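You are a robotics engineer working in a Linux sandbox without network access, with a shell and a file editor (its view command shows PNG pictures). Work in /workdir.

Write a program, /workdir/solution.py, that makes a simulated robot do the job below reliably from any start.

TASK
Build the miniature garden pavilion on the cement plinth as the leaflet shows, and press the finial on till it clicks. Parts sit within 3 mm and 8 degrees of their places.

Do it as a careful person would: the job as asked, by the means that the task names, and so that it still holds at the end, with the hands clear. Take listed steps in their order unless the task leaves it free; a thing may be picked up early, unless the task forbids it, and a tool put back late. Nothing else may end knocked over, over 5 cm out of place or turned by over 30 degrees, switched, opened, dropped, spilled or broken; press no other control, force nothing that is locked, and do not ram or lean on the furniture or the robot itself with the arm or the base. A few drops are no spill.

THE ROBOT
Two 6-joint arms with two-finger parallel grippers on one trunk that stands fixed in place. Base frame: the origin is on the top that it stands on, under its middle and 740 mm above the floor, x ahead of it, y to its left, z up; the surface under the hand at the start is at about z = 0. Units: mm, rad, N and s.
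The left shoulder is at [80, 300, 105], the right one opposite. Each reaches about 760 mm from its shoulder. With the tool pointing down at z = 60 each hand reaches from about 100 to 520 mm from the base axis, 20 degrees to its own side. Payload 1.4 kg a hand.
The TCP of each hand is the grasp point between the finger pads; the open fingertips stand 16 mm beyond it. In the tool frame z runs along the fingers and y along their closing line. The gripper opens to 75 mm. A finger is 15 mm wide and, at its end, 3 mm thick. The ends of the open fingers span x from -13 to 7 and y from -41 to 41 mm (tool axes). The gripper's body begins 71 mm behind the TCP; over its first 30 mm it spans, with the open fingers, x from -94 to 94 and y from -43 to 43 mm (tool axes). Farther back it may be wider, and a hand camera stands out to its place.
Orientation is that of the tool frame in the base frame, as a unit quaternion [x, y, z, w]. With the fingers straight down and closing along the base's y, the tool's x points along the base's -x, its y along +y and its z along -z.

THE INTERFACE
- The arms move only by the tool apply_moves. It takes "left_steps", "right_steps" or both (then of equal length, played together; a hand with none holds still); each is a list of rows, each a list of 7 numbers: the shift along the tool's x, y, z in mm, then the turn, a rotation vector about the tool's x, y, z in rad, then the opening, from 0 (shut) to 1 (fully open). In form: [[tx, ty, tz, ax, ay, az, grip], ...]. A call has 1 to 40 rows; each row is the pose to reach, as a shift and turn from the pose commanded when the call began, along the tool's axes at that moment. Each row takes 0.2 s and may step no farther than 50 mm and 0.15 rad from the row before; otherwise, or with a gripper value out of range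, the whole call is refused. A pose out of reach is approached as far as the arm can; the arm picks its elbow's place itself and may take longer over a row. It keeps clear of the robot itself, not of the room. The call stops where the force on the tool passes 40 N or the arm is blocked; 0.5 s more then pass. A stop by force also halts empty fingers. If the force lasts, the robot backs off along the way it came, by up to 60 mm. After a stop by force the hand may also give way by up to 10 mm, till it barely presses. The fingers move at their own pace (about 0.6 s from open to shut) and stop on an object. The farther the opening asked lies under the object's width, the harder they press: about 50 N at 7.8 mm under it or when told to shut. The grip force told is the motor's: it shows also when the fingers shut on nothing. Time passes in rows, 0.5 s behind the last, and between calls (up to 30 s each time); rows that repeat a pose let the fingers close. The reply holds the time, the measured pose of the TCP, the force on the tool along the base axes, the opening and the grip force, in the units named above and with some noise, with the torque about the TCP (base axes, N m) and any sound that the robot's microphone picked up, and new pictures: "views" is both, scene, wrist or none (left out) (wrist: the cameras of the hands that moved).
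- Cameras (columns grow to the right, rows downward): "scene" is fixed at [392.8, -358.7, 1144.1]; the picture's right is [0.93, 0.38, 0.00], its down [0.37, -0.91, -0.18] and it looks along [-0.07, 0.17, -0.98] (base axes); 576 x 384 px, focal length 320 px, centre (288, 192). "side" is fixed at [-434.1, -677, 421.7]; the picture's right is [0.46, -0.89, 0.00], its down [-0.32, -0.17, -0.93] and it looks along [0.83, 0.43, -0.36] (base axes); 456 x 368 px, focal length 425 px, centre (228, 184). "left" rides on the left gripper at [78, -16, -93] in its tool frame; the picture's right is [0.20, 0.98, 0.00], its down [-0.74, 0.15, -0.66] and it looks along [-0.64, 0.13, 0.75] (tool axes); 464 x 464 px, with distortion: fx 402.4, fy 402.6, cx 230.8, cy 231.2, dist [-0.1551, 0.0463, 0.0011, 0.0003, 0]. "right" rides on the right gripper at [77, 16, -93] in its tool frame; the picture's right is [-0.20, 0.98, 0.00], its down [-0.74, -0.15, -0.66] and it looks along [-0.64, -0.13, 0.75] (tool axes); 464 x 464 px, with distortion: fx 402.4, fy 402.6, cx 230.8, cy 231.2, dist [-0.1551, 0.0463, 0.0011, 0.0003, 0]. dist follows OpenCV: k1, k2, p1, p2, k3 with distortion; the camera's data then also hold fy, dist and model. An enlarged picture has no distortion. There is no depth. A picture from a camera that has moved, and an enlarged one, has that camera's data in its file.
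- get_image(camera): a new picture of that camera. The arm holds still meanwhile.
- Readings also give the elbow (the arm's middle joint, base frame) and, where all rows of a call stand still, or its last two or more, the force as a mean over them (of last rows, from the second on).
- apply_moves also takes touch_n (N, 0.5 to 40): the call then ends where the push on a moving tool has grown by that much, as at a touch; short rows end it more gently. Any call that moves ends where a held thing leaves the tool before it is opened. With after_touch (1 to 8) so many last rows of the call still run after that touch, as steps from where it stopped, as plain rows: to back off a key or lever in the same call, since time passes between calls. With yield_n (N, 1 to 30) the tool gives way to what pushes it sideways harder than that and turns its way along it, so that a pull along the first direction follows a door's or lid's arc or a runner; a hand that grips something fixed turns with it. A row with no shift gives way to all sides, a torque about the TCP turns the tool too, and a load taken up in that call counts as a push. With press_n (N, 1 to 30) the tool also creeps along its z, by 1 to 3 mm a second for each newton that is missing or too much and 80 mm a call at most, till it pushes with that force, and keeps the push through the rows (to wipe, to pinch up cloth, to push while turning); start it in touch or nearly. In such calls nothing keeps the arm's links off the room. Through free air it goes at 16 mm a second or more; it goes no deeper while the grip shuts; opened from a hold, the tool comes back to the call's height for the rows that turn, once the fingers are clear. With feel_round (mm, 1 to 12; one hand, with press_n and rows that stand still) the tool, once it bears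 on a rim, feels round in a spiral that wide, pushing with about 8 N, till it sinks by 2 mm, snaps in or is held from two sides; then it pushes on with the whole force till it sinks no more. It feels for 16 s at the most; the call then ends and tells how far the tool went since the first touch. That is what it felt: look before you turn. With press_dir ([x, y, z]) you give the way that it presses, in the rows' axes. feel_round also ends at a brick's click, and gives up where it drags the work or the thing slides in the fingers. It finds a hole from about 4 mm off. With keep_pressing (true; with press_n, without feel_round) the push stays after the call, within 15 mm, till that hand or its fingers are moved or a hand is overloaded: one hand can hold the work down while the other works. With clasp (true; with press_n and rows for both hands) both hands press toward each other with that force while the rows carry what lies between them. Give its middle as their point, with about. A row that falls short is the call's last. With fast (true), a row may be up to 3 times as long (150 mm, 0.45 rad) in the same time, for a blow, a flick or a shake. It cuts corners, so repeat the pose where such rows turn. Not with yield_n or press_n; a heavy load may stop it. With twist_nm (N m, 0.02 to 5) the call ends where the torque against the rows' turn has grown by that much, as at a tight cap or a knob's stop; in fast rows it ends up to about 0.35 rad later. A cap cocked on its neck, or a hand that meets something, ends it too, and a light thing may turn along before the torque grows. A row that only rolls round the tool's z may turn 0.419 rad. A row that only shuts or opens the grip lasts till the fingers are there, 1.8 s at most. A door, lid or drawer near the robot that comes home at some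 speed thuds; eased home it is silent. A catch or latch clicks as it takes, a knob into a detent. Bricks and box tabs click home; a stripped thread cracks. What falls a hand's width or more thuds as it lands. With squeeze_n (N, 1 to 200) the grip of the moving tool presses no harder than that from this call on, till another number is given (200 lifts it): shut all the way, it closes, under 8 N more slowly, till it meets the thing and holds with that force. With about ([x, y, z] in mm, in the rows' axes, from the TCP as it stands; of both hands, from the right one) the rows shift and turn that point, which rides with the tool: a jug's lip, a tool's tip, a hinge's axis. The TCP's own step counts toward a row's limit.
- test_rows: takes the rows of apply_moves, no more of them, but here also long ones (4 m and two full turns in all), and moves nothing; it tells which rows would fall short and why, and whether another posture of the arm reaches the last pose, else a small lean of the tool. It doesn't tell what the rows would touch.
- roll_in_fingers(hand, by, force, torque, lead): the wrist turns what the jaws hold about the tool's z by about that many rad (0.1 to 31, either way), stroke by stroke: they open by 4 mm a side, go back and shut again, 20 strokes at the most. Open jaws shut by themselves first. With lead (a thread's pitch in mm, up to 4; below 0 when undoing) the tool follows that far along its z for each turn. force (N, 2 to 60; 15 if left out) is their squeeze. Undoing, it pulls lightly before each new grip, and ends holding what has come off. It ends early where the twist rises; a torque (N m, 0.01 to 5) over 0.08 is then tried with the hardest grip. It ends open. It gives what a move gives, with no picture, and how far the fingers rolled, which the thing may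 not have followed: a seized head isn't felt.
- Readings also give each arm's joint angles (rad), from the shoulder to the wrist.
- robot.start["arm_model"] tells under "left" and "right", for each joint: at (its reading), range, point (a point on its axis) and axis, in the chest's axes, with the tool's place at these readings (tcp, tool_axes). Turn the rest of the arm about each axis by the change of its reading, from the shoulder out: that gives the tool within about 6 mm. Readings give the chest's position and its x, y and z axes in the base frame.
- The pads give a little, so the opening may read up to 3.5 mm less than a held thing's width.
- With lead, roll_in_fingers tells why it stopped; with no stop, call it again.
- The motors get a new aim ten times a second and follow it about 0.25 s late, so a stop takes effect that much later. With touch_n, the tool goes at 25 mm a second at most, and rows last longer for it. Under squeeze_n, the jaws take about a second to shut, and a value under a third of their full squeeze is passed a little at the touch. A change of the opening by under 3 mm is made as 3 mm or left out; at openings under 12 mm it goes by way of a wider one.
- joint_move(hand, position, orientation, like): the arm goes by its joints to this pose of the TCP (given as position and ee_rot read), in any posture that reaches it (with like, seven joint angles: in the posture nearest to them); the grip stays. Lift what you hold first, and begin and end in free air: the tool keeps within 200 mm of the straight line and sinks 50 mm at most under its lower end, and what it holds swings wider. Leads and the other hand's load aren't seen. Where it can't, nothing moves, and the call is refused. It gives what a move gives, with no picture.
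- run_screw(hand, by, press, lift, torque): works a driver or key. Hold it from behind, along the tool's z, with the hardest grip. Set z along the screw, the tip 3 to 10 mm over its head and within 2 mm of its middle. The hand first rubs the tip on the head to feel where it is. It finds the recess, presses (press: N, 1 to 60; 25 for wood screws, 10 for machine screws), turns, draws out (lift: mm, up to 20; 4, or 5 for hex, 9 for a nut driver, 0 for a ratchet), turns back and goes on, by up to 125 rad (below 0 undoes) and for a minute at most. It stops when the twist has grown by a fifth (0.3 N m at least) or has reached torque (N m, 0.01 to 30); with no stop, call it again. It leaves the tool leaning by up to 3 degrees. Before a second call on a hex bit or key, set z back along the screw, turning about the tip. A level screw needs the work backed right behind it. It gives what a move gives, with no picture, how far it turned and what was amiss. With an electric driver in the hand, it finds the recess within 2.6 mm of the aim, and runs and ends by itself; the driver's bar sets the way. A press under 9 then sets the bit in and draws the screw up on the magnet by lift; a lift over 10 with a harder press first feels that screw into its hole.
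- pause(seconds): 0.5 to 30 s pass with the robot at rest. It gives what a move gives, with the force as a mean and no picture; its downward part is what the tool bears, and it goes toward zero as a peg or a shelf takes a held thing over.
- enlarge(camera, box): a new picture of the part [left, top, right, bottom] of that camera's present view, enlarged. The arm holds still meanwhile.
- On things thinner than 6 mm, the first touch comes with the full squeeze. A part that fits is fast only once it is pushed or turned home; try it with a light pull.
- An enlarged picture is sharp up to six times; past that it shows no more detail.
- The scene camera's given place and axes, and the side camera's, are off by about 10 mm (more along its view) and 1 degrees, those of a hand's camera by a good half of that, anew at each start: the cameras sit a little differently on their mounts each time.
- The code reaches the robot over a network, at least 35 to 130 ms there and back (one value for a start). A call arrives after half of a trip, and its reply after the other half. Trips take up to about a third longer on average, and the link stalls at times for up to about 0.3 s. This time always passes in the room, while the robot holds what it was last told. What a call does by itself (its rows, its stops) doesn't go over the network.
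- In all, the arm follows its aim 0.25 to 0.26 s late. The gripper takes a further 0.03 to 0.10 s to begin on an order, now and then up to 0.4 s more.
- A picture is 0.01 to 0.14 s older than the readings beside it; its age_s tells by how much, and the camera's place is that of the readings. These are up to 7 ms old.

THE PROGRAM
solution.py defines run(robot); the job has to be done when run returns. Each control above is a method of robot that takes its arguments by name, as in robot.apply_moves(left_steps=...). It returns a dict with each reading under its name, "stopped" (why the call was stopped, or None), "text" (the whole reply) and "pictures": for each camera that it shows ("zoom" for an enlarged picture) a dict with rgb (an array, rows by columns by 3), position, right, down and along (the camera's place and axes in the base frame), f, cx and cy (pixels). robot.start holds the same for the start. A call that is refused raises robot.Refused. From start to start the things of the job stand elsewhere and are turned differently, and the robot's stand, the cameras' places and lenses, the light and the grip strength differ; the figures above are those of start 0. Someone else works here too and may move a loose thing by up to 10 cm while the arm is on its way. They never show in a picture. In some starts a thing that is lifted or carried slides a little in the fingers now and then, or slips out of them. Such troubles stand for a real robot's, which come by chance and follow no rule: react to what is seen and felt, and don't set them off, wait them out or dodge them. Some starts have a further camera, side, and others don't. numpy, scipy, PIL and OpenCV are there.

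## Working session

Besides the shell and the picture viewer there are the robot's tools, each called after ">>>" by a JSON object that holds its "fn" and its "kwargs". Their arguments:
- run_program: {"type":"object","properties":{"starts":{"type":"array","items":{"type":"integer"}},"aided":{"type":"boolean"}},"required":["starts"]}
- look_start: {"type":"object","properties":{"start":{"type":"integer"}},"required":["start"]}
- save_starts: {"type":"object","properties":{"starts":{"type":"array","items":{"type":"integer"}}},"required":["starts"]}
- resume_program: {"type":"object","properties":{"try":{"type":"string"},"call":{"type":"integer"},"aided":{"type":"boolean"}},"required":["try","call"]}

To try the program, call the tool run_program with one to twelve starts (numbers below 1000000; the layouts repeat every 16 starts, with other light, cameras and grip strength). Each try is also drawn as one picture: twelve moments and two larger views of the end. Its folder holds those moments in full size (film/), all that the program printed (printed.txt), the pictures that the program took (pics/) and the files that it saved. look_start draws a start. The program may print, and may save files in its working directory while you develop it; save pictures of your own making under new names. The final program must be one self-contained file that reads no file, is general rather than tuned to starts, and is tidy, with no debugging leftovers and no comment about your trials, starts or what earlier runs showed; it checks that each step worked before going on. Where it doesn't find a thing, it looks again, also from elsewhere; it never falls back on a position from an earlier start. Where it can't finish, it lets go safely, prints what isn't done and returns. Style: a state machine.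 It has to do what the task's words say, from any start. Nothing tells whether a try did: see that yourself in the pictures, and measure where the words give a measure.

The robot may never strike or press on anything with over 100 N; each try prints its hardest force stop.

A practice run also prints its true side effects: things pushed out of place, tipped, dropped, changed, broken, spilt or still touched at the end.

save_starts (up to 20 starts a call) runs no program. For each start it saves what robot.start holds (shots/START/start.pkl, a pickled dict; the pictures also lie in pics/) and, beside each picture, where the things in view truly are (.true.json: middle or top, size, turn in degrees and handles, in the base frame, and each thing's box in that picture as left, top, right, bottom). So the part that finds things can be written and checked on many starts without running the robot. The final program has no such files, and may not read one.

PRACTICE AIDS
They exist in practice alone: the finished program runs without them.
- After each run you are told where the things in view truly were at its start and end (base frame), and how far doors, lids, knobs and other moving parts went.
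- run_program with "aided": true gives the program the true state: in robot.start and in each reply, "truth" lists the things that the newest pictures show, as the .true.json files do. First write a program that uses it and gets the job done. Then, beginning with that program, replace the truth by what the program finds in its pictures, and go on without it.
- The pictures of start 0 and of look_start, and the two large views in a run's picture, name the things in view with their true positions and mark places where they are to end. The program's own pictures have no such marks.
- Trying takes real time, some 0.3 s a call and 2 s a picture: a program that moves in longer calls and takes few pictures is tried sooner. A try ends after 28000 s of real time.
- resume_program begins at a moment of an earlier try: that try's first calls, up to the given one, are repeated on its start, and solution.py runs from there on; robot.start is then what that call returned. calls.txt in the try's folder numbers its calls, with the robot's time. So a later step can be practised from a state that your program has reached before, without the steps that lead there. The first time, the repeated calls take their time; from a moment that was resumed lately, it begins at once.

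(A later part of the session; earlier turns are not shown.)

>>> {"fn": "run_program", "kwargs": {"starts": [177,179,180,183]}}

```text
start 177: the program ran to its end; ended at 1607 s after 913 calls; force stops 0; side effects: none; picture: runs/062_start177/film.png
truly, at the start (base frame, mm): cement plinth middle [190.0, -91.0, 15.0], turned -91.0 degrees; step block middle [353.0, -373.0, 10.0], turned 19.0 degrees; miniature table middle [296.0, 41.0, 19.0], turned -15.0 degrees; drum stool middle [644.0, -73.0, 13.0], turned 149.0 degrees; drum stool middle [539.0, -352.0, 13.0], turned -121.0 degrees; grooved post middle [218.0, 298.0, 56.0], turned -94.0 degrees; grooved post middle [214.0, 238.0, 56.0], turned -94.0 degrees; grooved post middle [210.0, 178.0, 56.0], turned -94.0 degrees; grooved post middle [206.0, 118.0, 56.0], turned -94.0 degrees; low railing middle [266.0, 260.0, 22.0], turned -94.0 degrees; low railing middle [258.0, 150.0, 22.0], turned -94.0 degrees; lattice screen middle [304.0, 202.0, 41.0], turned -94.0 degrees; beam frame middle [416.0, 309.0, 6.0], turned -165.0 degrees; large roof middle [427.0, -197.0, 32.0], turned 11.0 degrees; small roof middle [451.0, -358.0, 25.0], turned 10.0 degrees; finial middle [267.0, -324.0, 7.0], turned -25.0 degrees
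truly, at the end (base frame, mm): cement plinth middle [190.0, -91.0, 15.0], turned -91.0 degrees; step block middle [353.0, -373.0, 10.0], turned 19.0 degrees; miniature table middle [296.0, 41.0, 19.0], turned -15.0 degrees; drum stool middle [644.0, -73.0, 13.0], turned 149.0 degrees; drum stool middle [539.0, -352.0, 13.0], turned -121.0 degrees; grooved post middle [156.0, -40.0, 68.0], turned 89.0 degrees; grooved post middle [253.0, -142.0, 68.0], turned 179.0 degrees; grooved post middle [256.0, -42.0, 68.0], turned 179.0 degrees; grooved post middle [153.0, -140.0, 68.0], turned -91.0 degrees; low railing middle [203.0, -141.0, 46.0], turned -2.0 degrees; low railing middle [206.0, -41.0, 46.0], turned -2.0 degrees; lattice screen middle [255.0, -92.0, 65.0], turned -91.0 degrees; beam frame middle [416.0, 309.0, 6.0], turned -165.0 degrees; large roof middle [427.0, -197.0, 32.0], turned 11.0 degrees; small roof middle [451.0, -358.0, 25.0], turned 10.0 degrees; finial middle [267.0, -324.0, 7.0], turned -25.0 degrees
The grooved post is in its place.
The grooved post is in its place.
The grooved post is in its place.
The grooved post is in its place.
bring: the left arm was stopped: the held thing left the tool
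The lattice screen is in its place.
grasp: the right arm was stopped: the held thing left the tool
The low railing is in its place.
bring: the right arm was stopped: the held thing left the tool
reach: the low railing is not at the fingers
pick: the low railing is not where it was
withdraw: the low railing does not go into its place
The low railing is in its place.
Not put in place: step block, drum stool, drum stool, miniature table, beam frame, large roof, small roof, finial

start 179: the program ran to its end; ended at 1574 s after 1165 calls; force stops 0; side effects: none; picture: runs/062_start179/film.png
truly, at the start (base frame, mm): cement plinth middle [302.0, 85.0, 15.0], turned -88.0 degrees; step block middle [464.0, 14.0, 10.0], turned 109.0 degrees; miniature table middle [353.0, -84.0, 19.0], turned -114.0 degrees; drum stool middle [119.0, -145.0, 13.0], turned 121.0 degrees; drum stool middle [250.0, -199.0, 13.0], turned -37.0 degrees; grooved post middle [194.0, 448.0, 56.0], turned -92.0 degrees; grooved post middle [191.0, 388.0, 56.0], turned -92.0 degrees; grooved post middle [189.0, 328.0, 56.0], turned -92.0 degrees; grooved post middle [187.0, 268.0, 56.0], turned -92.0 degrees; low railing middle [242.0, 412.0, 22.0], turned -92.0 degrees; low railing middle [238.0, 302.0, 22.0], turned -92.0 degrees; lattice screen middle [282.0, 355.0, 41.0], turned -92.0 degrees; beam frame middle [391.0, 264.0, 6.0], turned -90.0 degrees; large roof middle [499.0, -172.0, 32.0], turned 31.0 degrees; small roof middle [393.0, -402.0, 25.0], turned 146.0 degrees; finial middle [267.0, -100.0, 7.0], turned -83.0 degrees
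truly, at the end (base frame, mm): cement plinth middle [302.0, 85.0, 15.0], turned -88.0 degrees; step block middle [464.0, 14.0, 10.0], turned 109.0 degrees; miniature table middle [353.0, -84.0, 19.0], turned -114.0 degrees; drum stool middle [119.0, -145.0, 13.0], turned 121.0 degrees; drum stool middle [250.0, -199.0, 13.0], turned -37.0 degrees; grooved post middle [368.0, 37.0, 68.0], turned -179.0 degrees; grooved post middle [268.0, 34.0, 68.0], turned -178.0 degrees; grooved post middle [266.0, 134.0, 68.0], turned -178.0 degrees; grooved post middle [365.0, 137.0, 68.0], turned 2.0 degrees; low railing middle [318.0, 36.0, 46.0], turned 1.0 degrees; low railing middle [316.0, 135.0, 46.0], turned 1.0 degrees; lattice screen middle [367.0, 87.0, 65.0], turned 92.0 degrees; beam frame middle [391.0, 264.0, 6.0], turned -90.0 degrees; large roof middle [499.0, -172.0, 32.0], turned 31.0 degrees; small roof middle [393.0, -402.0, 25.0], turned 146.0 degrees; finial middle [267.0, -100.0, 7.0], turned -83.0 degrees
The grooved post is in its place.
The grooved post is in its place.
The grooved post is in its place.
The grooved post is in its place.
grasp: the left arm was stopped: the held thing left the tool
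The lattice screen is in its place.
grasp: the left arm was stopped: the held thing left the tool
hover: the left arm was stopped: row 14 (row 14: the arm would meet the robot's body; short by 5.0 mm and 0.017 rad)
hover: the left arm was stopped: row 11 (row 11: the arm would meet the robot's body; short by 4.0 mm and 0.017 rad)
hover: the left arm was stopped: row 10 (row 10: the arm would meet the robot's body; short by 4.0 mm and 0.017 rad)
The low railing is in its place.
grasp: the left arm was stopped: the held thing left the tool
bring: the left arm was stopped: row 40 (row 40: the arm would meet the robot's body; short by 9.0 mm and 0.07 rad)
bring: the left arm was stopped: row 19 (row 19: the arm would meet the robot's body; short by 3.0 mm and 0.0 rad)
bring: the left arm was stopped: row 18 (row 18: the arm would meet the robot's body; short by 4.0 mm and 0.017 rad)
The low railing is in its place.
Not put in place: step block, drum stool, drum stool, miniature table, beam frame, large roof, small roof, finial

start 180: the program ran to its end; ended at 1856 s after 1360 calls; force stops 0; side effects: none; picture: runs/062_start180/film.png
truly, at the start (base frame, mm): cement plinth middle [283.0, -140.0, 15.0], turned -10.0 degrees; step block middle [170.0, -439.0, 10.0], turned 67.0 degrees; miniature table middle [490.0, -135.0, 19.0], turned -117.0 degrees; drum stool middle [548.0, -135.0, 13.0], turned 106.0 degrees; drum stool middle [588.0, -224.0, 13.0], turned 119.0 degrees; grooved post middle [178.0, 231.0, 56.0], turned -98.0 degrees; grooved post middle [169.0, 171.0, 56.0], turned -98.0 degrees; grooved post middle [161.0, 112.0, 56.0], turned -98.0 degrees; grooved post middle [152.0, 52.0, 56.0], turned -98.0 degrees; low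 railing middle [222.0, 189.0, 22.0], turned -98.0 degrees; low railing middle [207.0, 80.0, 22.0], turned -98.0 degrees; lattice screen middle [256.0, 128.0, 41.0], turned -98.0 degrees; beam frame middle [394.0, 159.0, 6.0], turned 81.0 degrees; large roof middle [325.0, -363.0, 32.0], turned -105.0 degrees; small roof middle [407.0, -534.0, 25.0], turned -158.0 degrees; finial middle [416.0, -206.0, 7.0], turned -64.0 degrees
truly, at the end (base frame, mm): cement plinth middle [283.0, -141.0, 15.0], turned -10.0 degrees; step block middle [170.0, -439.0, 10.0], turned 67.0 degrees; miniature table middle [490.0, -135.0, 19.0], turned -117.0 degrees; drum stool middle [548.0, -135.0, 13.0], turned 106.0 degrees; drum stool middle [588.0, -224.0, 13.0], turned 119.0 degrees; grooved post middle [326.0, -183.0, 68.0], turned -99.0 degrees; grooved post middle [244.0, -68.0, 68.0], turned 170.0 degrees; grooved post middle [343.0, -85.0, 68.0], turned -100.0 degrees; grooved post middle [227.0, -167.0, 68.0], turned -100.0 degrees; low railing middle [235.0, -118.0, 46.0], turned 80.0 degrees; low railing middle [335.0, -135.0, 46.0], turned -100.0 degrees; lattice screen middle [294.0, -77.0, 65.0], turned -10.0 degrees; beam frame middle [394.0, 159.0, 6.0], turned 81.0 degrees; large roof middle [325.0, -363.0, 32.0], turned -105.0 degrees; small roof middle [407.0, -534.0, 25.0], turned -158.0 degrees; finial middle [416.0, -206.0, 7.0], turned -64.0 degrees
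The grooved post is in its place.
The grooved post is in its place.
The grooved post is in its place.
The grooved post is in its place.
bring: the right arm was stopped: the held thing left the tool
withdraw: the lattice screen does not go into its place
withdraw: the lattice screen does not go into its place
withdraw: the lattice screen does not go into its place
withdraw: the lattice screen does not go into its place
The lattice screen is in its place.
bring: the right arm was stopped: the held thing left the tool
The low railing is in its place.
grasp: the left arm was stopped: the held thing left the tool
withdraw: the low railing does not go into its place
The low railing is in its place.
Not put in place: step block, drum stool, drum stool, miniature table, beam frame, large roof, small roof, finial

start 183: the program ran to its end; ended at 1249 s after 884 calls; force stops 0; side effects: none; picture: runs/062_start183/film.png
truly, at the start (base frame, mm): cement plinth middle [411.0, -75.0, 15.0], turned -96.0 degrees; step block middle [205.0, 16.0, 10.0], turned -164.0 degrees; miniature table middle [162.0, -341.0, 19.0], turned 64.0 degrees; drum stool middle [439.0, -465.0, 13.0], turned 80.0 degrees; grooved post middle [200.0, 276.0, 56.0], turned -92.0 degrees; grooved post middle [198.0, 216.0, 56.0], turned -92.0 degrees; grooved post middle [196.0, 156.0, 56.0], turned -92.0 degrees; grooved post middle [194.0, 96.0, 56.0], turned -92.0 degrees; low railing middle [249.0, 240.0, 22.0], turned -92.0 degrees; low railing middle [245.0, 130.0, 22.0], turned -92.0 degrees; lattice screen middle [289.0, 183.0, 41.0], turned -92.0 degrees; beam frame middle [425.0, 212.0, 6.0], turned 122.0 degrees; large roof middle [372.0, -346.0, 32.0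], turned -96.0 degrees; small roof middle [313.0, -522.0, 25.0], turned -118.0 degrees; finial middle [550.0, -195.0, 7.0], turned -75.0 degrees; parts holder middle [242.0, 185.0, 9.0], turned -92.0 degrees
truly, at the end (base frame, mm): cement plinth middle [411.0, -75.0, 15.0], turned -96.0 degrees; step block middle [205.0, 16.0, 10.0], turned -164.0 degrees; miniature table middle [162.0, -341.0, 19.0], turned 64.0 degrees; drum stool middle [439.0, -465.0, 13.0], turned 80.0 degrees; grooved post middle [371.0, -120.0, 68.0], turned 174.0 degrees; grooved post middle [470.0, -131.0, 68.0], turned 174.0 degrees; grooved post middle [381.0, -21.0, 68.0], turned -96.0 degrees; grooved post middle [480.0, -32.0, 68.0], turned 174.0 degrees; low railing middle [420.0, -126.0, 46.0], turned -6.0 degrees; low railing middle [430.0, -26.0, 46.0], turned 174.0 degrees; lattice screen middle [475.0, -81.0, 65.0], turned 84.0 degrees; beam frame middle [425.0, 212.0, 6.0], turned 122.0 degrees; large roof middle [372.0, -346.0, 32.0], turned -96.0 degrees; small roof middle [313.0, -522.0, 25.0], turned -118.0 degrees; finial middle [550.0, -195.0, 7.0], turned -75.0 degrees
The grooved post is in its place.
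The grooved post is in its place.
The grooved post is in its place.
The grooved post is in its place.
bring: the right arm was stopped: the held thing left the tool
The lattice screen is in its place.
grasp: the right arm was stopped: the held thing left the tool
The low railing is in its place.
bring: the right arm was stopped: the held thing left the tool
The low railing is in its place.
Not put in place: step block, drum stool, drum stool, miniature table, beam frame, large roof, small roof, finial
```

```bash
cd /workdir && for s in 177 179 180 183; do echo "== $s"; awk '/INJECT/{f=1} f' runs/062_start$s/dev.txt | grep -E 'INJECT|search|errand|>>|dip ->|watcher|sink ->' | cut -c1-135 | sed 's/lattice //;s/low //;s/views \[[^]]*\]//;s/call=[0-9]* //' ; done
```

```text
== 177
 213   INJECT screen bring at (343.5 90.7 121.9)
 214 >> bring: the left arm was stopped: the held thing left the tool
 234    search screen True  (267.9 53.9 27.9) yaw -127 lean 72 astray
 251    search screen True  (267.9 53.9 27.8) yaw -127 lean 72 astray
 254   errand screen left tilt -10 hold (-22.0 5.8 35.0) cost 34.6 drop 0.0 place None
 280   errand screen left tilt -30 hold (22.0 4.2 35.0) cost 13.2 drop 0 place (-35.0 47.0 51.2)
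 302   watcher (53 -448 29) own (-143 -4 2)
 312   dip ->sink (-5.5 0.8 0.3 0.1 -1.1 -0.5) F(1.0 -0.2 1.0) 
 315   sink ->release (-11.3 -1.0 1.5 0.1 0.3 -1.2) F(-1.5 -1.6 4.2) 
 321   errand screen left tilt 40 hold (0.0 0.0 58.0) cost 8.5 drop 0 place (0.0 50.0 30.0)
 341   watcher None own (-12 137 48)
 351   dip ->sink (0.5 0.9 -6.6 -0.2 0.7 0.2) F(0.9 0.3 0.2) 
 360   sink ->release (1.4 0.1 -79.8 0.2 -0.3 -0.1) F(0.6 0.4 2.0) 
 365 >> The screen is in its place.
 387   errand railing right tilt 20 hold (0.0 0.0 25.0) cost 6.9 drop 0 place (-50.0 0.0 30.0)
 397   INJECT railing grasp at (272.8 151.3 55.4)
 398 >> grasp: the right arm was stopped: the held thing left the tool
 420    search railing True  (256.7 150.6 20.4) yaw 80 lean 89 astray
 441    search railing True  (257.1 150.8 19.8) yaw -100 lean 90 astray
 447   errand railing left tilt -30 hold (-22.0 5.8 16.0) cost 14.3 drop 0 place (16.0 47.0 51.2)
 469   watcher (-24 -352 112) own (-144 -6 -4)
 479   dip ->sink (3.5 0.3 -0.6 -0.1 -0.5 0.4) F(0.8 0.6 1.2) 
 482   sink ->release (11.6 -0.6 -1.3 0.3 -0.1 -0.2) F(-2.2 0.3 3.5) 
 492   errand railing left tilt 50 hold (0.0 0.0 25.0) cost 11.1 drop 30 place (-50.0 0.0 30.0)
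 511   watcher None own (-137 -10 16)
 518   dip ->sink (0.3 0.2 -5.9 0.7 0.2 0.1) F(0.4 0.2 0.8) 
 525   sink ->release (-0.2 -0.3 -50.6 -0.2 0.2 -0.0) F(-0.5 -1.0 1.0) 
 531 >> The railing is in its place.
 532   errand railing right tilt 40 hold (0.0 0.0 25.0) cost 9.0 drop 30 place (50.0 0.0 30.0)
 548   INJECT railing bring at (266.8 170.2 121.2)
 548 >> bring: the right arm was stopped: the held thing left the tool
 572    search railing True  (265.7 166.2 34.3) yaw 62 lean 1 astray
 591    search railing True  (266.0 166.1 34.0) yaw 62 lean 0 astray
 594   errand railing right tilt 20 hold (0.0 0.0 21.0) cost 6.5 drop 0 place (50.0 0.0 30.0)
 604 >> reach: the railing is not at the fingers
 618   errand railing right tilt 40 hold (26.0 0.0 21.0) cost 8.5 drop 0 place (50.0 0.0 30.0)
 623 >> pick: the railing is not where it was
 648    search railing True  (276.4 159.7 20.1) yaw -122 lean 90 astray
 666    search railing True  (276.6 159.5 21.7) yaw -122 lean 98 astray
 674   errand railing left tilt 0 hold (22.0 5.8 16.0) cost 34.4 drop 0.0 place None
 702   errand railing left tilt -20 hold (22.0 4.2 16.0) cost 12.9 drop 0 place (-16.0 47.0 51.2)
 725   watcher (38 -318 84) own (-137 -4 -27)
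 735   dip ->withdraw (-0.0 -3.3 1.3 0.1 0.1 -0.3) F(0.5 -0.6 7.0) 
 749   dip ->sink (-6.1 0.9 -1.9 -0.1 -0.8 -0.7) F(1.5 -0.3 2.1) 
 752   sink ->release (-11.6 -0.3 -2.8 0.8 -0.3 -0.9) F(-0.8 1.0 3.4) 
 761   errand railing right tilt -40 hold (26.0 0.0 25.0) cost 13.7 drop 60 place (50.0 0.0 30.0)
 788   watcher (95 303 106) own (-32 -24 130)
 800   dip ->sink (-0.5 -0.3 -3.5 0.0 -0.3 -0.4) F(-0.8 -0.9 1.5) 
 805   sink ->withdraw (-5.6 -1.1 -9.1 0.3 3.1 0.9) F(-0.5 0.4 6.5) 
 819   dip ->sink (1.9 -0.7 -4.4 0.9 -0.3 0.1) F(-0.8 -0.5 1.4) 
 823   sink ->withdraw (-7.8 -0.9 -8.7 0.2 3.4 0.3) F(-1.0 -0.4 6.3) 
 839   dip ->sink (1.6 0.8 -3.8 1.1 -0.2 0.1) F(-0.7 -0.6 1.5) 
 845   sink ->withdraw (-7.9 -0.8 -9.6 -0.1 3.3 0.3) F(-0.2 -0.6 5.8) 
 867   dip ->sink (1.8 1.5 -4.6 1.3 -0.2 -0.1) F(-0.8 -0.5 0.4) 
 873   sink ->withdraw (-7.7 -1.3 -8.9 0.2 3.4 0.4) F(-0.6 -0.5 5.7) 
 878 >> withdraw: the railing does not go into its place
 911   errand railing right tilt -40 hold (26.0 0.0 25.0) cost 20.0 drop 0.0 place None
 933   errand railing right tilt 10 hold (0.0 0.0 21.0) cost 10.2 drop 15 place (50.0 0.0 30.0)
 965   watcher (67 370 69) own (-94 14 85)
 979   dip ->sink (0.9 0.2 -5.2 -0.8 0.9 0.2) F(0.4 0.4 1.9) 
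 994   sink ->release (0.4 0.0 -67.3 0.0 0.0 -0.1) F(1.2 0.7 1.7) 
1000 >> The railing is in its place.
1005 >> Not put in place: step block, drum stool, drum stool, miniature table, beam frame, large roof, small roof, finial
== 179
 279   INJECT screen grasp at (296.4 352.0 37.2)
 280 >> grasp: the left arm was stopped: the held thing left the tool
 296   errand screen left tilt 30 hold (0.0 0.0 58.0) cost 17.4 drop 0 place (0.0 50.0 30.0)
 312   watcher (-304 -137 22) own (-23 122 93)
 318   dip ->sink (-2.3 -0.1 -9.3 -1.0 1.0 0.1) F(0.6 0.1 1.4) 
 331   sink ->release (-0.9 0.8 -79.8 0.4 -0.0 0.0) F(2.7 -0.7 2.6) 
 336 >> The screen is in its place.
 339   errand railing left tilt 20 hold (0.0 0.0 25.0) cost 6.5 drop 0 place (50.0 0.0 30.0)
 349   INJECT railing grasp at (259.3 413.4 52.9)
 350 >> grasp: the left arm was stopped: the held thing left the tool
 371    search railing True  (244.0 412.8 20.7) yaw 101 lean 90 astray
 387    search railing True  (244.4 413.1 20.4) yaw -79 lean 90 astray
 391   errand railing left tilt -30 hold (-22.0 4.2 16.0) cost 13.8 drop 0 place (-39.0 5.0 51.2)
 419   watcher (42 -393 90) own (-140 -12 4)
 421 >> hover: the left arm was stopped: row 14 (row 14: the arm would meet the robot's body; short by 5.0 mm and 0.017 rad)
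 445   errand railing left tilt -30 hold (-22.0 5.8 16.0) cost 19.4 drop 0 place (-39.0 5.0 51.2)
 461   watcher (-34 -535 76) own (-140 -5 4)
 462 >> hover: the left arm was stopped: row 11 (row 11: the arm would meet the robot's body; short by 4.0 mm and 0.017 rad)
 487   errand railing left tilt -30 hold (-22.0 5.8 16.0) cost 28.4 drop 0 place (-39.0 5.0 51.2)
 500   watcher (-27 -553 147) own (-140 -9 5)
 502 >> hover: the left arm was stopped: row 10 (row 10: the arm would meet the robot's body; short by 4.0 mm and 0.017 rad)
 523   errand railing left tilt -30 hold (-22.0 5.8 16.0) cost 33.4 drop 0.0 place None
 540   errand railing left tilt 40 hold (-22.0 5.8 16.0) cost 16.4 drop 0 place (-39.0 5.0 51.2)
 564   watcher (84 -484 146) own (-42 9 150)
 577   dip ->sink (5.0 0.9 -1.5 0.2 1.4 0.4) F(0.3 1.0 1.3) 
 580   sink ->release (11.4 -0.5 -0.2 -0.3 0.1 0.0) F(-2.2 -0.6 3.8) 
 598   errand railing left tilt 50 hold (0.0 0.0 25.0) cost 11.3 drop 30 place (50.0 0.0 30.0)
 626   watcher (-145 -321 146) own (-131 -18 16)
 635   dip ->sink (0.0 0.2 -4.1 0.7 0.3 -0.3) F(0.2 0.1 1.6) 
 642   sink ->release (-0.0 0.5 -51.6 0.1 0.1 -0.1) F(-0.8 -0.6 1.0) 
 646 >> The railing is in its place.
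 648   errand railing left tilt 20 hold (0.0 0.0 25.0) cost 6.6 drop 0 place (-50.0 0.0 30.0)
 657   INJECT railing grasp at (252.9 298.9 34.8)
 658 >> grasp: the left arm was stopped: the held thing left the tool
 676    search railing True  (233.1 300.1 21.0) yaw 88 lean 90 astray
 699    search railing True  (233.4 301.1 20.1) yaw 88 lean 90 astray
 705   errand railing left tilt -20 hold (-22.0 4.2 16.0) cost 14.0 drop 0 place (-39.0 5.0 51.2)
 727 >> bring: the left arm was stopped: row 40 (row 40: the arm would meet the robot's body; short by 9.0 mm and 0.07 rad)
 755   errand railing left tilt -20 hold (-22.0 4.2 16.0) cost 20.1 drop 0 place (-39.0 5.0 51.2)
 762 >> bring: the left arm was stopped: row 19 (row 19: the arm would meet the robot's body; short by 3.0 mm and 0.0 rad)
 783   errand railing left tilt -20 hold (-22.0 4.2 16.0) cost 29.1 drop 0 place (-39.0 5.0 51.2)
 790 >> bring: the left arm was stopped: row 18 (row 18: the arm would meet the robot's body; short by 4.0 mm and 0.017 rad)
 809   errand railing left tilt -20 hold (-22.0 4.2 16.0) cost 33.3 drop 0.0 place None
 828   errand railing left tilt 40 hold (-22.0 5.8 16.0) cost 16.7 drop 0 place (-39.0 5.0 51.2)
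 854   watcher (-180 -560 72) own (-41 7 149)
 880   dip ->withdraw (-0.7 -1.1 2.1 0.1 0.5 0.5) F(-0.1 0.6 8.9) 
 905   dip ->withdraw (7.3 1.1 -3.1 0.2 1.3 0.6) F(0.9 2.1 1.9) 
 933   dip ->withdraw (-1.1 -0.3 0.6 -0.1 0.2 -0.1) F(1.2 0.6 6.2) 
 956   dip ->sink (5.9 0.9 -2.8 0.3 1.3 0.4) F(0.7 1.2 1.2) 
 961   sink ->release (10.4 -0.6 -1.1 0.2 1.2 0.5) F(-0.7 -0.5 4.1) 
 988   errand railing left tilt 30 hold (-26.0 0.0 21.0) cost 11.9 drop 45 place (-50.0 0.0 30.0)
1027   watcher (-216 -328 50) own (-149 -18 51)
1040   dip ->sink (-0.4 -0.4 -6.4 0.6 0.8 0.2) F(-0.2 0.5 1.0) 
1051   sink ->release (-0.0 -0.7 -36.3 -0.1 -0.1 0.0) F(-1.2 0.5 1.9) 
1056 >> The railing is in its place.
1060 >> Not put in place: step block, drum stool, drum stool, miniature table, beam frame, large roof, small roof, finial
== 180
 297   INJECT screen bring at (278.1 44.6 109.8)
 298 >> bring: the right arm was stopped: the held thing left the tool
 319    search screen True  (389.0 15.0 2.0) yaw 142 lean 90 
 337    search screen True  (389.2 15.3 2.0) yaw 142 lean 90 
 341   errand screen right tilt -20 hold (22.0 4.2 35.0) cost 16.9 drop 0 place (-35.0 47.0 51.2)
 363   watcher None own (-126 29 -10)
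 374   dip ->withdraw (-0.3 -0.2 1.7 0.8 1.6 3.3) F(-0.1 -2.5 7.6) 
 392   dip ->sink (-12.0 1.7 1.5 0.3 1.8 1.3) F(-1.5 2.4 4.7) 
 394   sink ->release (-12.0 0.4 1.3 0.3 1.0 1.0) F(-3.1 3.3 2.0) 
 399   errand screen left tilt 40 hold (0.0 0.0 58.0) cost 8.7 drop 0 place (0.0 50.0 30.0)
 421   watcher None own (-134 6 52)
 433   dip ->withdraw (3.6 -1.9 -0.5 -0.0 -0.9 0.0) F(0.9 1.7 9.3) 
 470   dip ->withdraw (2.9 0.9 -2.0 0.4 -0.4 0.1) F(-0.1 3.4 8.5) 
 472 >> withdraw: the screen does not go into its place
 493   errand screen left tilt 40 hold (0.0 0.0 58.0) cost 17.2 drop 0 place (0.0 50.0 30.0)
 502   watcher None own (-138 6 45)
 539 >> withdraw: the screen does not go into its place
 557   errand screen left tilt 40 hold (0.0 0.0 58.0) cost 20.0 drop 0.0 place None
 569   errand screen left tilt 30 hold (0.0 0.0 58.0) cost 10.3 drop 0 place (0.0 50.0 30.0)
 591   watcher None own (-128 6 73)
 601   dip ->withdraw (1.0 -0.3 -0.7 -0.1 -0.3 -0.2) F(0.8 0.7 10.5) 
 635 >> withdraw: the screen does not go into its place
 650   errand screen left tilt 30 hold (0.0 0.0 58.0) cost 19.9 drop 0.0 place None
 662   errand screen left tilt 20 hold (0.0 0.0 24.0) cost 12.1 drop 0 place (0.0 50.0 30.0)
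 680   watcher (-172 -253 56) own (-118 5 59)
 695   dip ->sink (-2.0 -0.3 -3.2 0.2 3.7 -0.5) F(-1.3 2.2 8.4) 
 700   sink ->withdraw (3.2 -3.5 1.5 -1.9 -1.4 -0.5) F(1.6 -2.4 9.2) 
 731   dip ->sink (-1.7 -1.2 -3.5 0.1 3.8 -0.3) F(-0.2 4.0 9.0) 
 736   sink ->withdraw (5.9 -4.5 -0.8 -1.7 -2.4 -0.3) F(0.7 -2.0 4.6) 
 752 >> withdraw: the screen does not go into its place
 771   errand screen left tilt 30 hold (0.0 0.0 24.0) cost 19.9 drop 0.0 place None
 782   errand screen left tilt 50 hold (0.0 0.0 58.0) cost 13.3 drop 0 place (0.0 50.0 30.0)
 800   watcher None own (-137 6 30)
 821   dip ->sink (-1.3 0.3 -7.9 1.0 0.2 0.1) F(0.7 1.7 0.4) 
 831   sink ->release (-0.1 0.0 -79.7 0.1 -0.1 -0.0) F(-1.3 0.3 1.8) 
 835 >> The screen is in its place.
 837   errand railing right tilt 20 hold (0.0 0.0 25.0) cost 6.4 drop 0 place (50.0 0.0 30.0)
 856   INJECT railing bring at (331.7 -91.8 181.4)
 857 >> bring: the right arm was stopped: the held thing left the tool
 885    search railing True  (312.2 -176.4 31.6) yaw 95 lean 90 astray
 906    search railing True  (312.0 -176.9 32.1) yaw 95 lean 90 astray
 910   errand railing right tilt -30 hold (-22.0 2.6 16.0) cost 14.0 drop 0 place (16.0 47.0 51.2)
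 946   watcher (53 285 72) own (-126 26 11)
 966   dip ->sink (7.9 -0.7 -0.8 -0.3 1.1 -0.0) F(0.2 -2.0 0.8) 
 969   sink ->release (11.1 0.1 -1.5 -0.1 0.7 -1.2) F(-0.2 2.9 4.1) 
 977   errand railing left tilt 50 hold (0.0 0.0 25.0) cost 10.3 drop 30 place (50.0 0.0 30.0)
1020   watcher (-199 -190 81) own (4 136 12)
1042   dip ->sink (-0.8 0.1 -5.6 -0.3 0.5 -0.1) F(-3.2 4.1 -2.3) 
1052   sink ->release (-1.0 -0.8 -52.1 0.4 0.0 0.1) F(-0.5 -0.2 0.5) 
1057 >> The railing is in its place.
1058   errand railing left tilt 20 hold (0.0 0.0 25.0) cost 6.9 drop 0 place (-50.0 0.0 30.0)
1068   INJECT railing grasp at (227.7 195.9 36.0)
1069 >> grasp: the left arm was stopped: the held thing left the tool
1085    search railing True  (210.0 194.1 20.6) yaw 81 lean 90 astray
1104    search railing True  (210.3 193.8 20.1) yaw 81 lean 90 astray
1109   errand railing left tilt -30 hold (22.0 5.8 16.0) cost 14.6 drop 0 place (-16.0 47.0 51.2)
1142   watcher (-76 -455 102) own (-143 2 3)
1151   dip ->sink (-4.0 0.0 -1.5 0.3 -1.2 -0.4) F(0.5 0.5 1.3) 
1155   sink ->release (-11.3 -0.8 -1.2 0.7 -0.6 -0.8) F(-2.1 1.1 4.9) 
1161   errand railing left tilt 50 hold (0.0 0.0 25.0) cost 10.1 drop 30 place (-50.0 0.0 30.0)
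1186   watcher None own (5 137 10)
1202   dip ->withdraw (4.3 2.3 0.1 0.8 -0.8 -0.0) F(-1.1 1.2 10.3) 
1224   dip ->withdraw (4.4 1.4 -0.1 1.1 -0.9 0.1) F(-0.6 1.0 10.3) 
1251   dip ->withdraw (1.9 -1.2 0.0 0.9 -0.6 -0.3) F(0.7 -0.3 10.5) 
1273 >> withdraw: the railing does not go into its place
1294   errand railing left tilt 50 hold (0.0 0.0 25.0) cost 18.8 drop 30 place (-50.0 0.0 30.0)
1305   watcher None own (5 136 9)
1317   dip ->sink (-0.4 -0.4 -4.9 -0.4 0.3 -0.1) F(0.0 -0.6 0.8) 
1325   sink ->release (1.1 0.9 -52.0 0.1 0.1 -0.0) F(0.5 -0.2 1.5) 
1331 >> The railing is in its place.
1333 >> Not put in place: step block, drum stool, drum stool, miniature table, beam frame, large roof, small roof, finial
== 183
 295   INJECT screen bring at (414.3 84.9 120.7)
 296 >> bring: the right arm was stopped: the held thing left the tool
 317    search screen True  (362.7 43.6 10.5) yaw -69 lean 87 astray
 335    search screen True  (362.5 43.4 10.7) yaw -69 lean 87 astray
 362   errand screen left tilt 20 hold (22.0 4.2 35.0) cost 35.4 drop 0.0 place None
 385   errand screen left tilt -20 hold (-22.0 2.6 35.0) cost 12.1 drop 0 place (35.0 47.0 51.2)
 411   watcher (15 -429 95) own (-123 -6 -14)
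 419   dip ->sink (4.9 0.1 1.3 0.3 -0.8 0.5) F(0.4 -0.5 1.8) 
 422   sink ->release (11.1 -0.6 0.3 0.0 0.1 -0.1) F(-1.3 -0.3 4.2) 
 429   errand screen right tilt -30 hold (26.0 0.0 58.0) cost 11.0 drop 30 place (0.0 50.0 30.0)
 454   watcher (-327 59 88) own (15 -10 160)
 470   dip ->sink (-0.8 -0.2 -4.3 -0.1 -0.5 0.3) F(-0.3 -0.2 1.2) 
 477   sink ->release (-2.3 0.3 -48.5 0.3 0.3 0.2) F(3.7 0.6 2.5) 
 481 >> The screen is in its place.
 484   errand railing right tilt 40 hold (26.0 0.0 25.0) cost 7.5 drop 0 place (-50.0 0.0 30.0)
 501   INJECT railing grasp at (257.3 128.5 29.8)
 502 >> grasp: the right arm was stopped: the held thing left the tool
 531    search railing True  (256.7 126.7 21.4) yaw -92 lean 2 astray
 550    search railing False  (256.7 126.6 21.4) yaw -92 lean 2 astray
 552   errand railing right tilt 40 hold (26.0 0.0 25.0) cost 7.5 drop 0 place (-50.0 0.0 30.0)
 579   watcher (-71 325 31) own (-107 32 37)
 601   dip ->sink (-0.4 0.2 -6.6 -0.9 0.3 0.3) F(-0.7 -0.8 0.4) 
 615   sink ->release (-0.5 0.2 -79.5 -0.2 -0.1 0.2) F(0.0 1.1 5.1) 
 619 >> The railing is in its place.
 620   errand railing right tilt 40 hold (26.0 0.0 25.0) cost 7.6 drop 0 place (50.0 0.0 30.0)
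 630   INJECT railing bring at (354.6 130.7 113.8)
 631 >> bring: the right arm was stopped: the held thing left the tool
 650    search railing True  (348.1 142.3 2.0) yaw -97 lean 90 
 666    search railing True  (347.7 142.8 2.0) yaw -97 lean 90 
 682   errand railing left tilt 20 hold (-22.0 4.2 16.0) cost 14.3 drop 0 place (71.0 5.0 51.2)
 708   watcher (11 -354 138) own (-76 25 119)
 721   dip ->sink (9.5 -0.4 2.5 -0.0 -2.1 1.2) F(0.9 0.0 1.5) 
 724   sink ->release (11.6 0.3 2.0 -0.1 -0.4 -0.2) F(0.3 0.6 3.0) 
 733   errand railing left tilt 50 hold (0.0 0.0 25.0) cost 13.5 drop 30 place (50.0 0.0 30.0)
 766   watcher (-233 -261 93) own (-123 4 17)
 780   dip ->sink (0.4 0.1 -4.0 0.5 0.3 -0.3) F(-0.4 1.8 0.6) 
 788   sink ->release (0.8 -0.2 -48.6 -0.1 -0.1 -0.1) F(2.8 -4.2 0.7) 
 792 >> The railing is in its place.
 795 >> Not put in place: step block, drum stool, drum stool, miniature table, beam frame, large roof, small roof, finial
```

```bash
cd /workdir && ls && ls src tools dev old | head -100 && wc -l src/* && cat tools/build.sh
```

```text
__pycache__
dev
old
pics
runs
shots
solution.py
src
start0
tools
view
dev:
a4.py
a5.py
a6.py
a_arm.py
a_arm2.py
a_arm3.py
arm13.pkl
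cases.pkl
cases.py
ck.py
colours.pkl
core.py
fing.pkl
ha.txt
hb.txt
inject.py
kin0.py
leaf.py
m2.py
m3.py
m4.py
m5.py
m6.py
m7.py
m_plinth.py
meas.py
mock.py
mosaics.pkl
p1.py
p11.py
p12.py
p2.py
p20.py
p21.py
p23.py
p30.py
p31.py
p40.py
p44.py
p49.py
p56.py
p62.py
pa.py
pics.py
plinthviews.pkl
r_step.py
r_stool.py
rackcams.pkl
refit.py
spy.py
sv.py
t1.py
t148.py
t_102.py
t_65.py
t_67.py
t_96.py
t_apart.py
t_body.py
t_body2.py
t_body3.py
t_body4.py
t_cal.py
t_cast.py
t_cast2.py
t_chain.py
t_clear.py
t_col.py
t_crop.py
t_dbg.py
t_drag.py
t_edge.py
t_fin.py
t_find.py
t_find2.py
t_find3.py
t_fit.py
t_flat.py
t_flip.py
t_flip2.py
t_home.py
t_hunt.py
t_miss.py
t_mount.py
t_near.py
t_p10.py
t_plan.py
t_post.py
t_pull.py
t_q.py
t_route.py
t_s2.py
t_stack.py
t_stop.py
t_top.py
t_w.py
t_x.py
truth.py
truthlog.py
   120 src/10_geometry.py
   133 src/20_shape.py
   175 src/25_parts.py
   103 src/30_belief.py
   273 src/35_vision.py
   136 src/40_chain.py
   230 src/45_arm.py
   171 src/50_room.py
   363 src/60_world.py
    96 src/65_search.py
   173 src/70_plan.py
    96 src/75_pull.py
   627 src/80_job.py
  2696 total
#!/bin/bash
cd /workdir; cat src/[0-9]*.py "$@" > solution.py; python3 -m py_compile solution.py
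```

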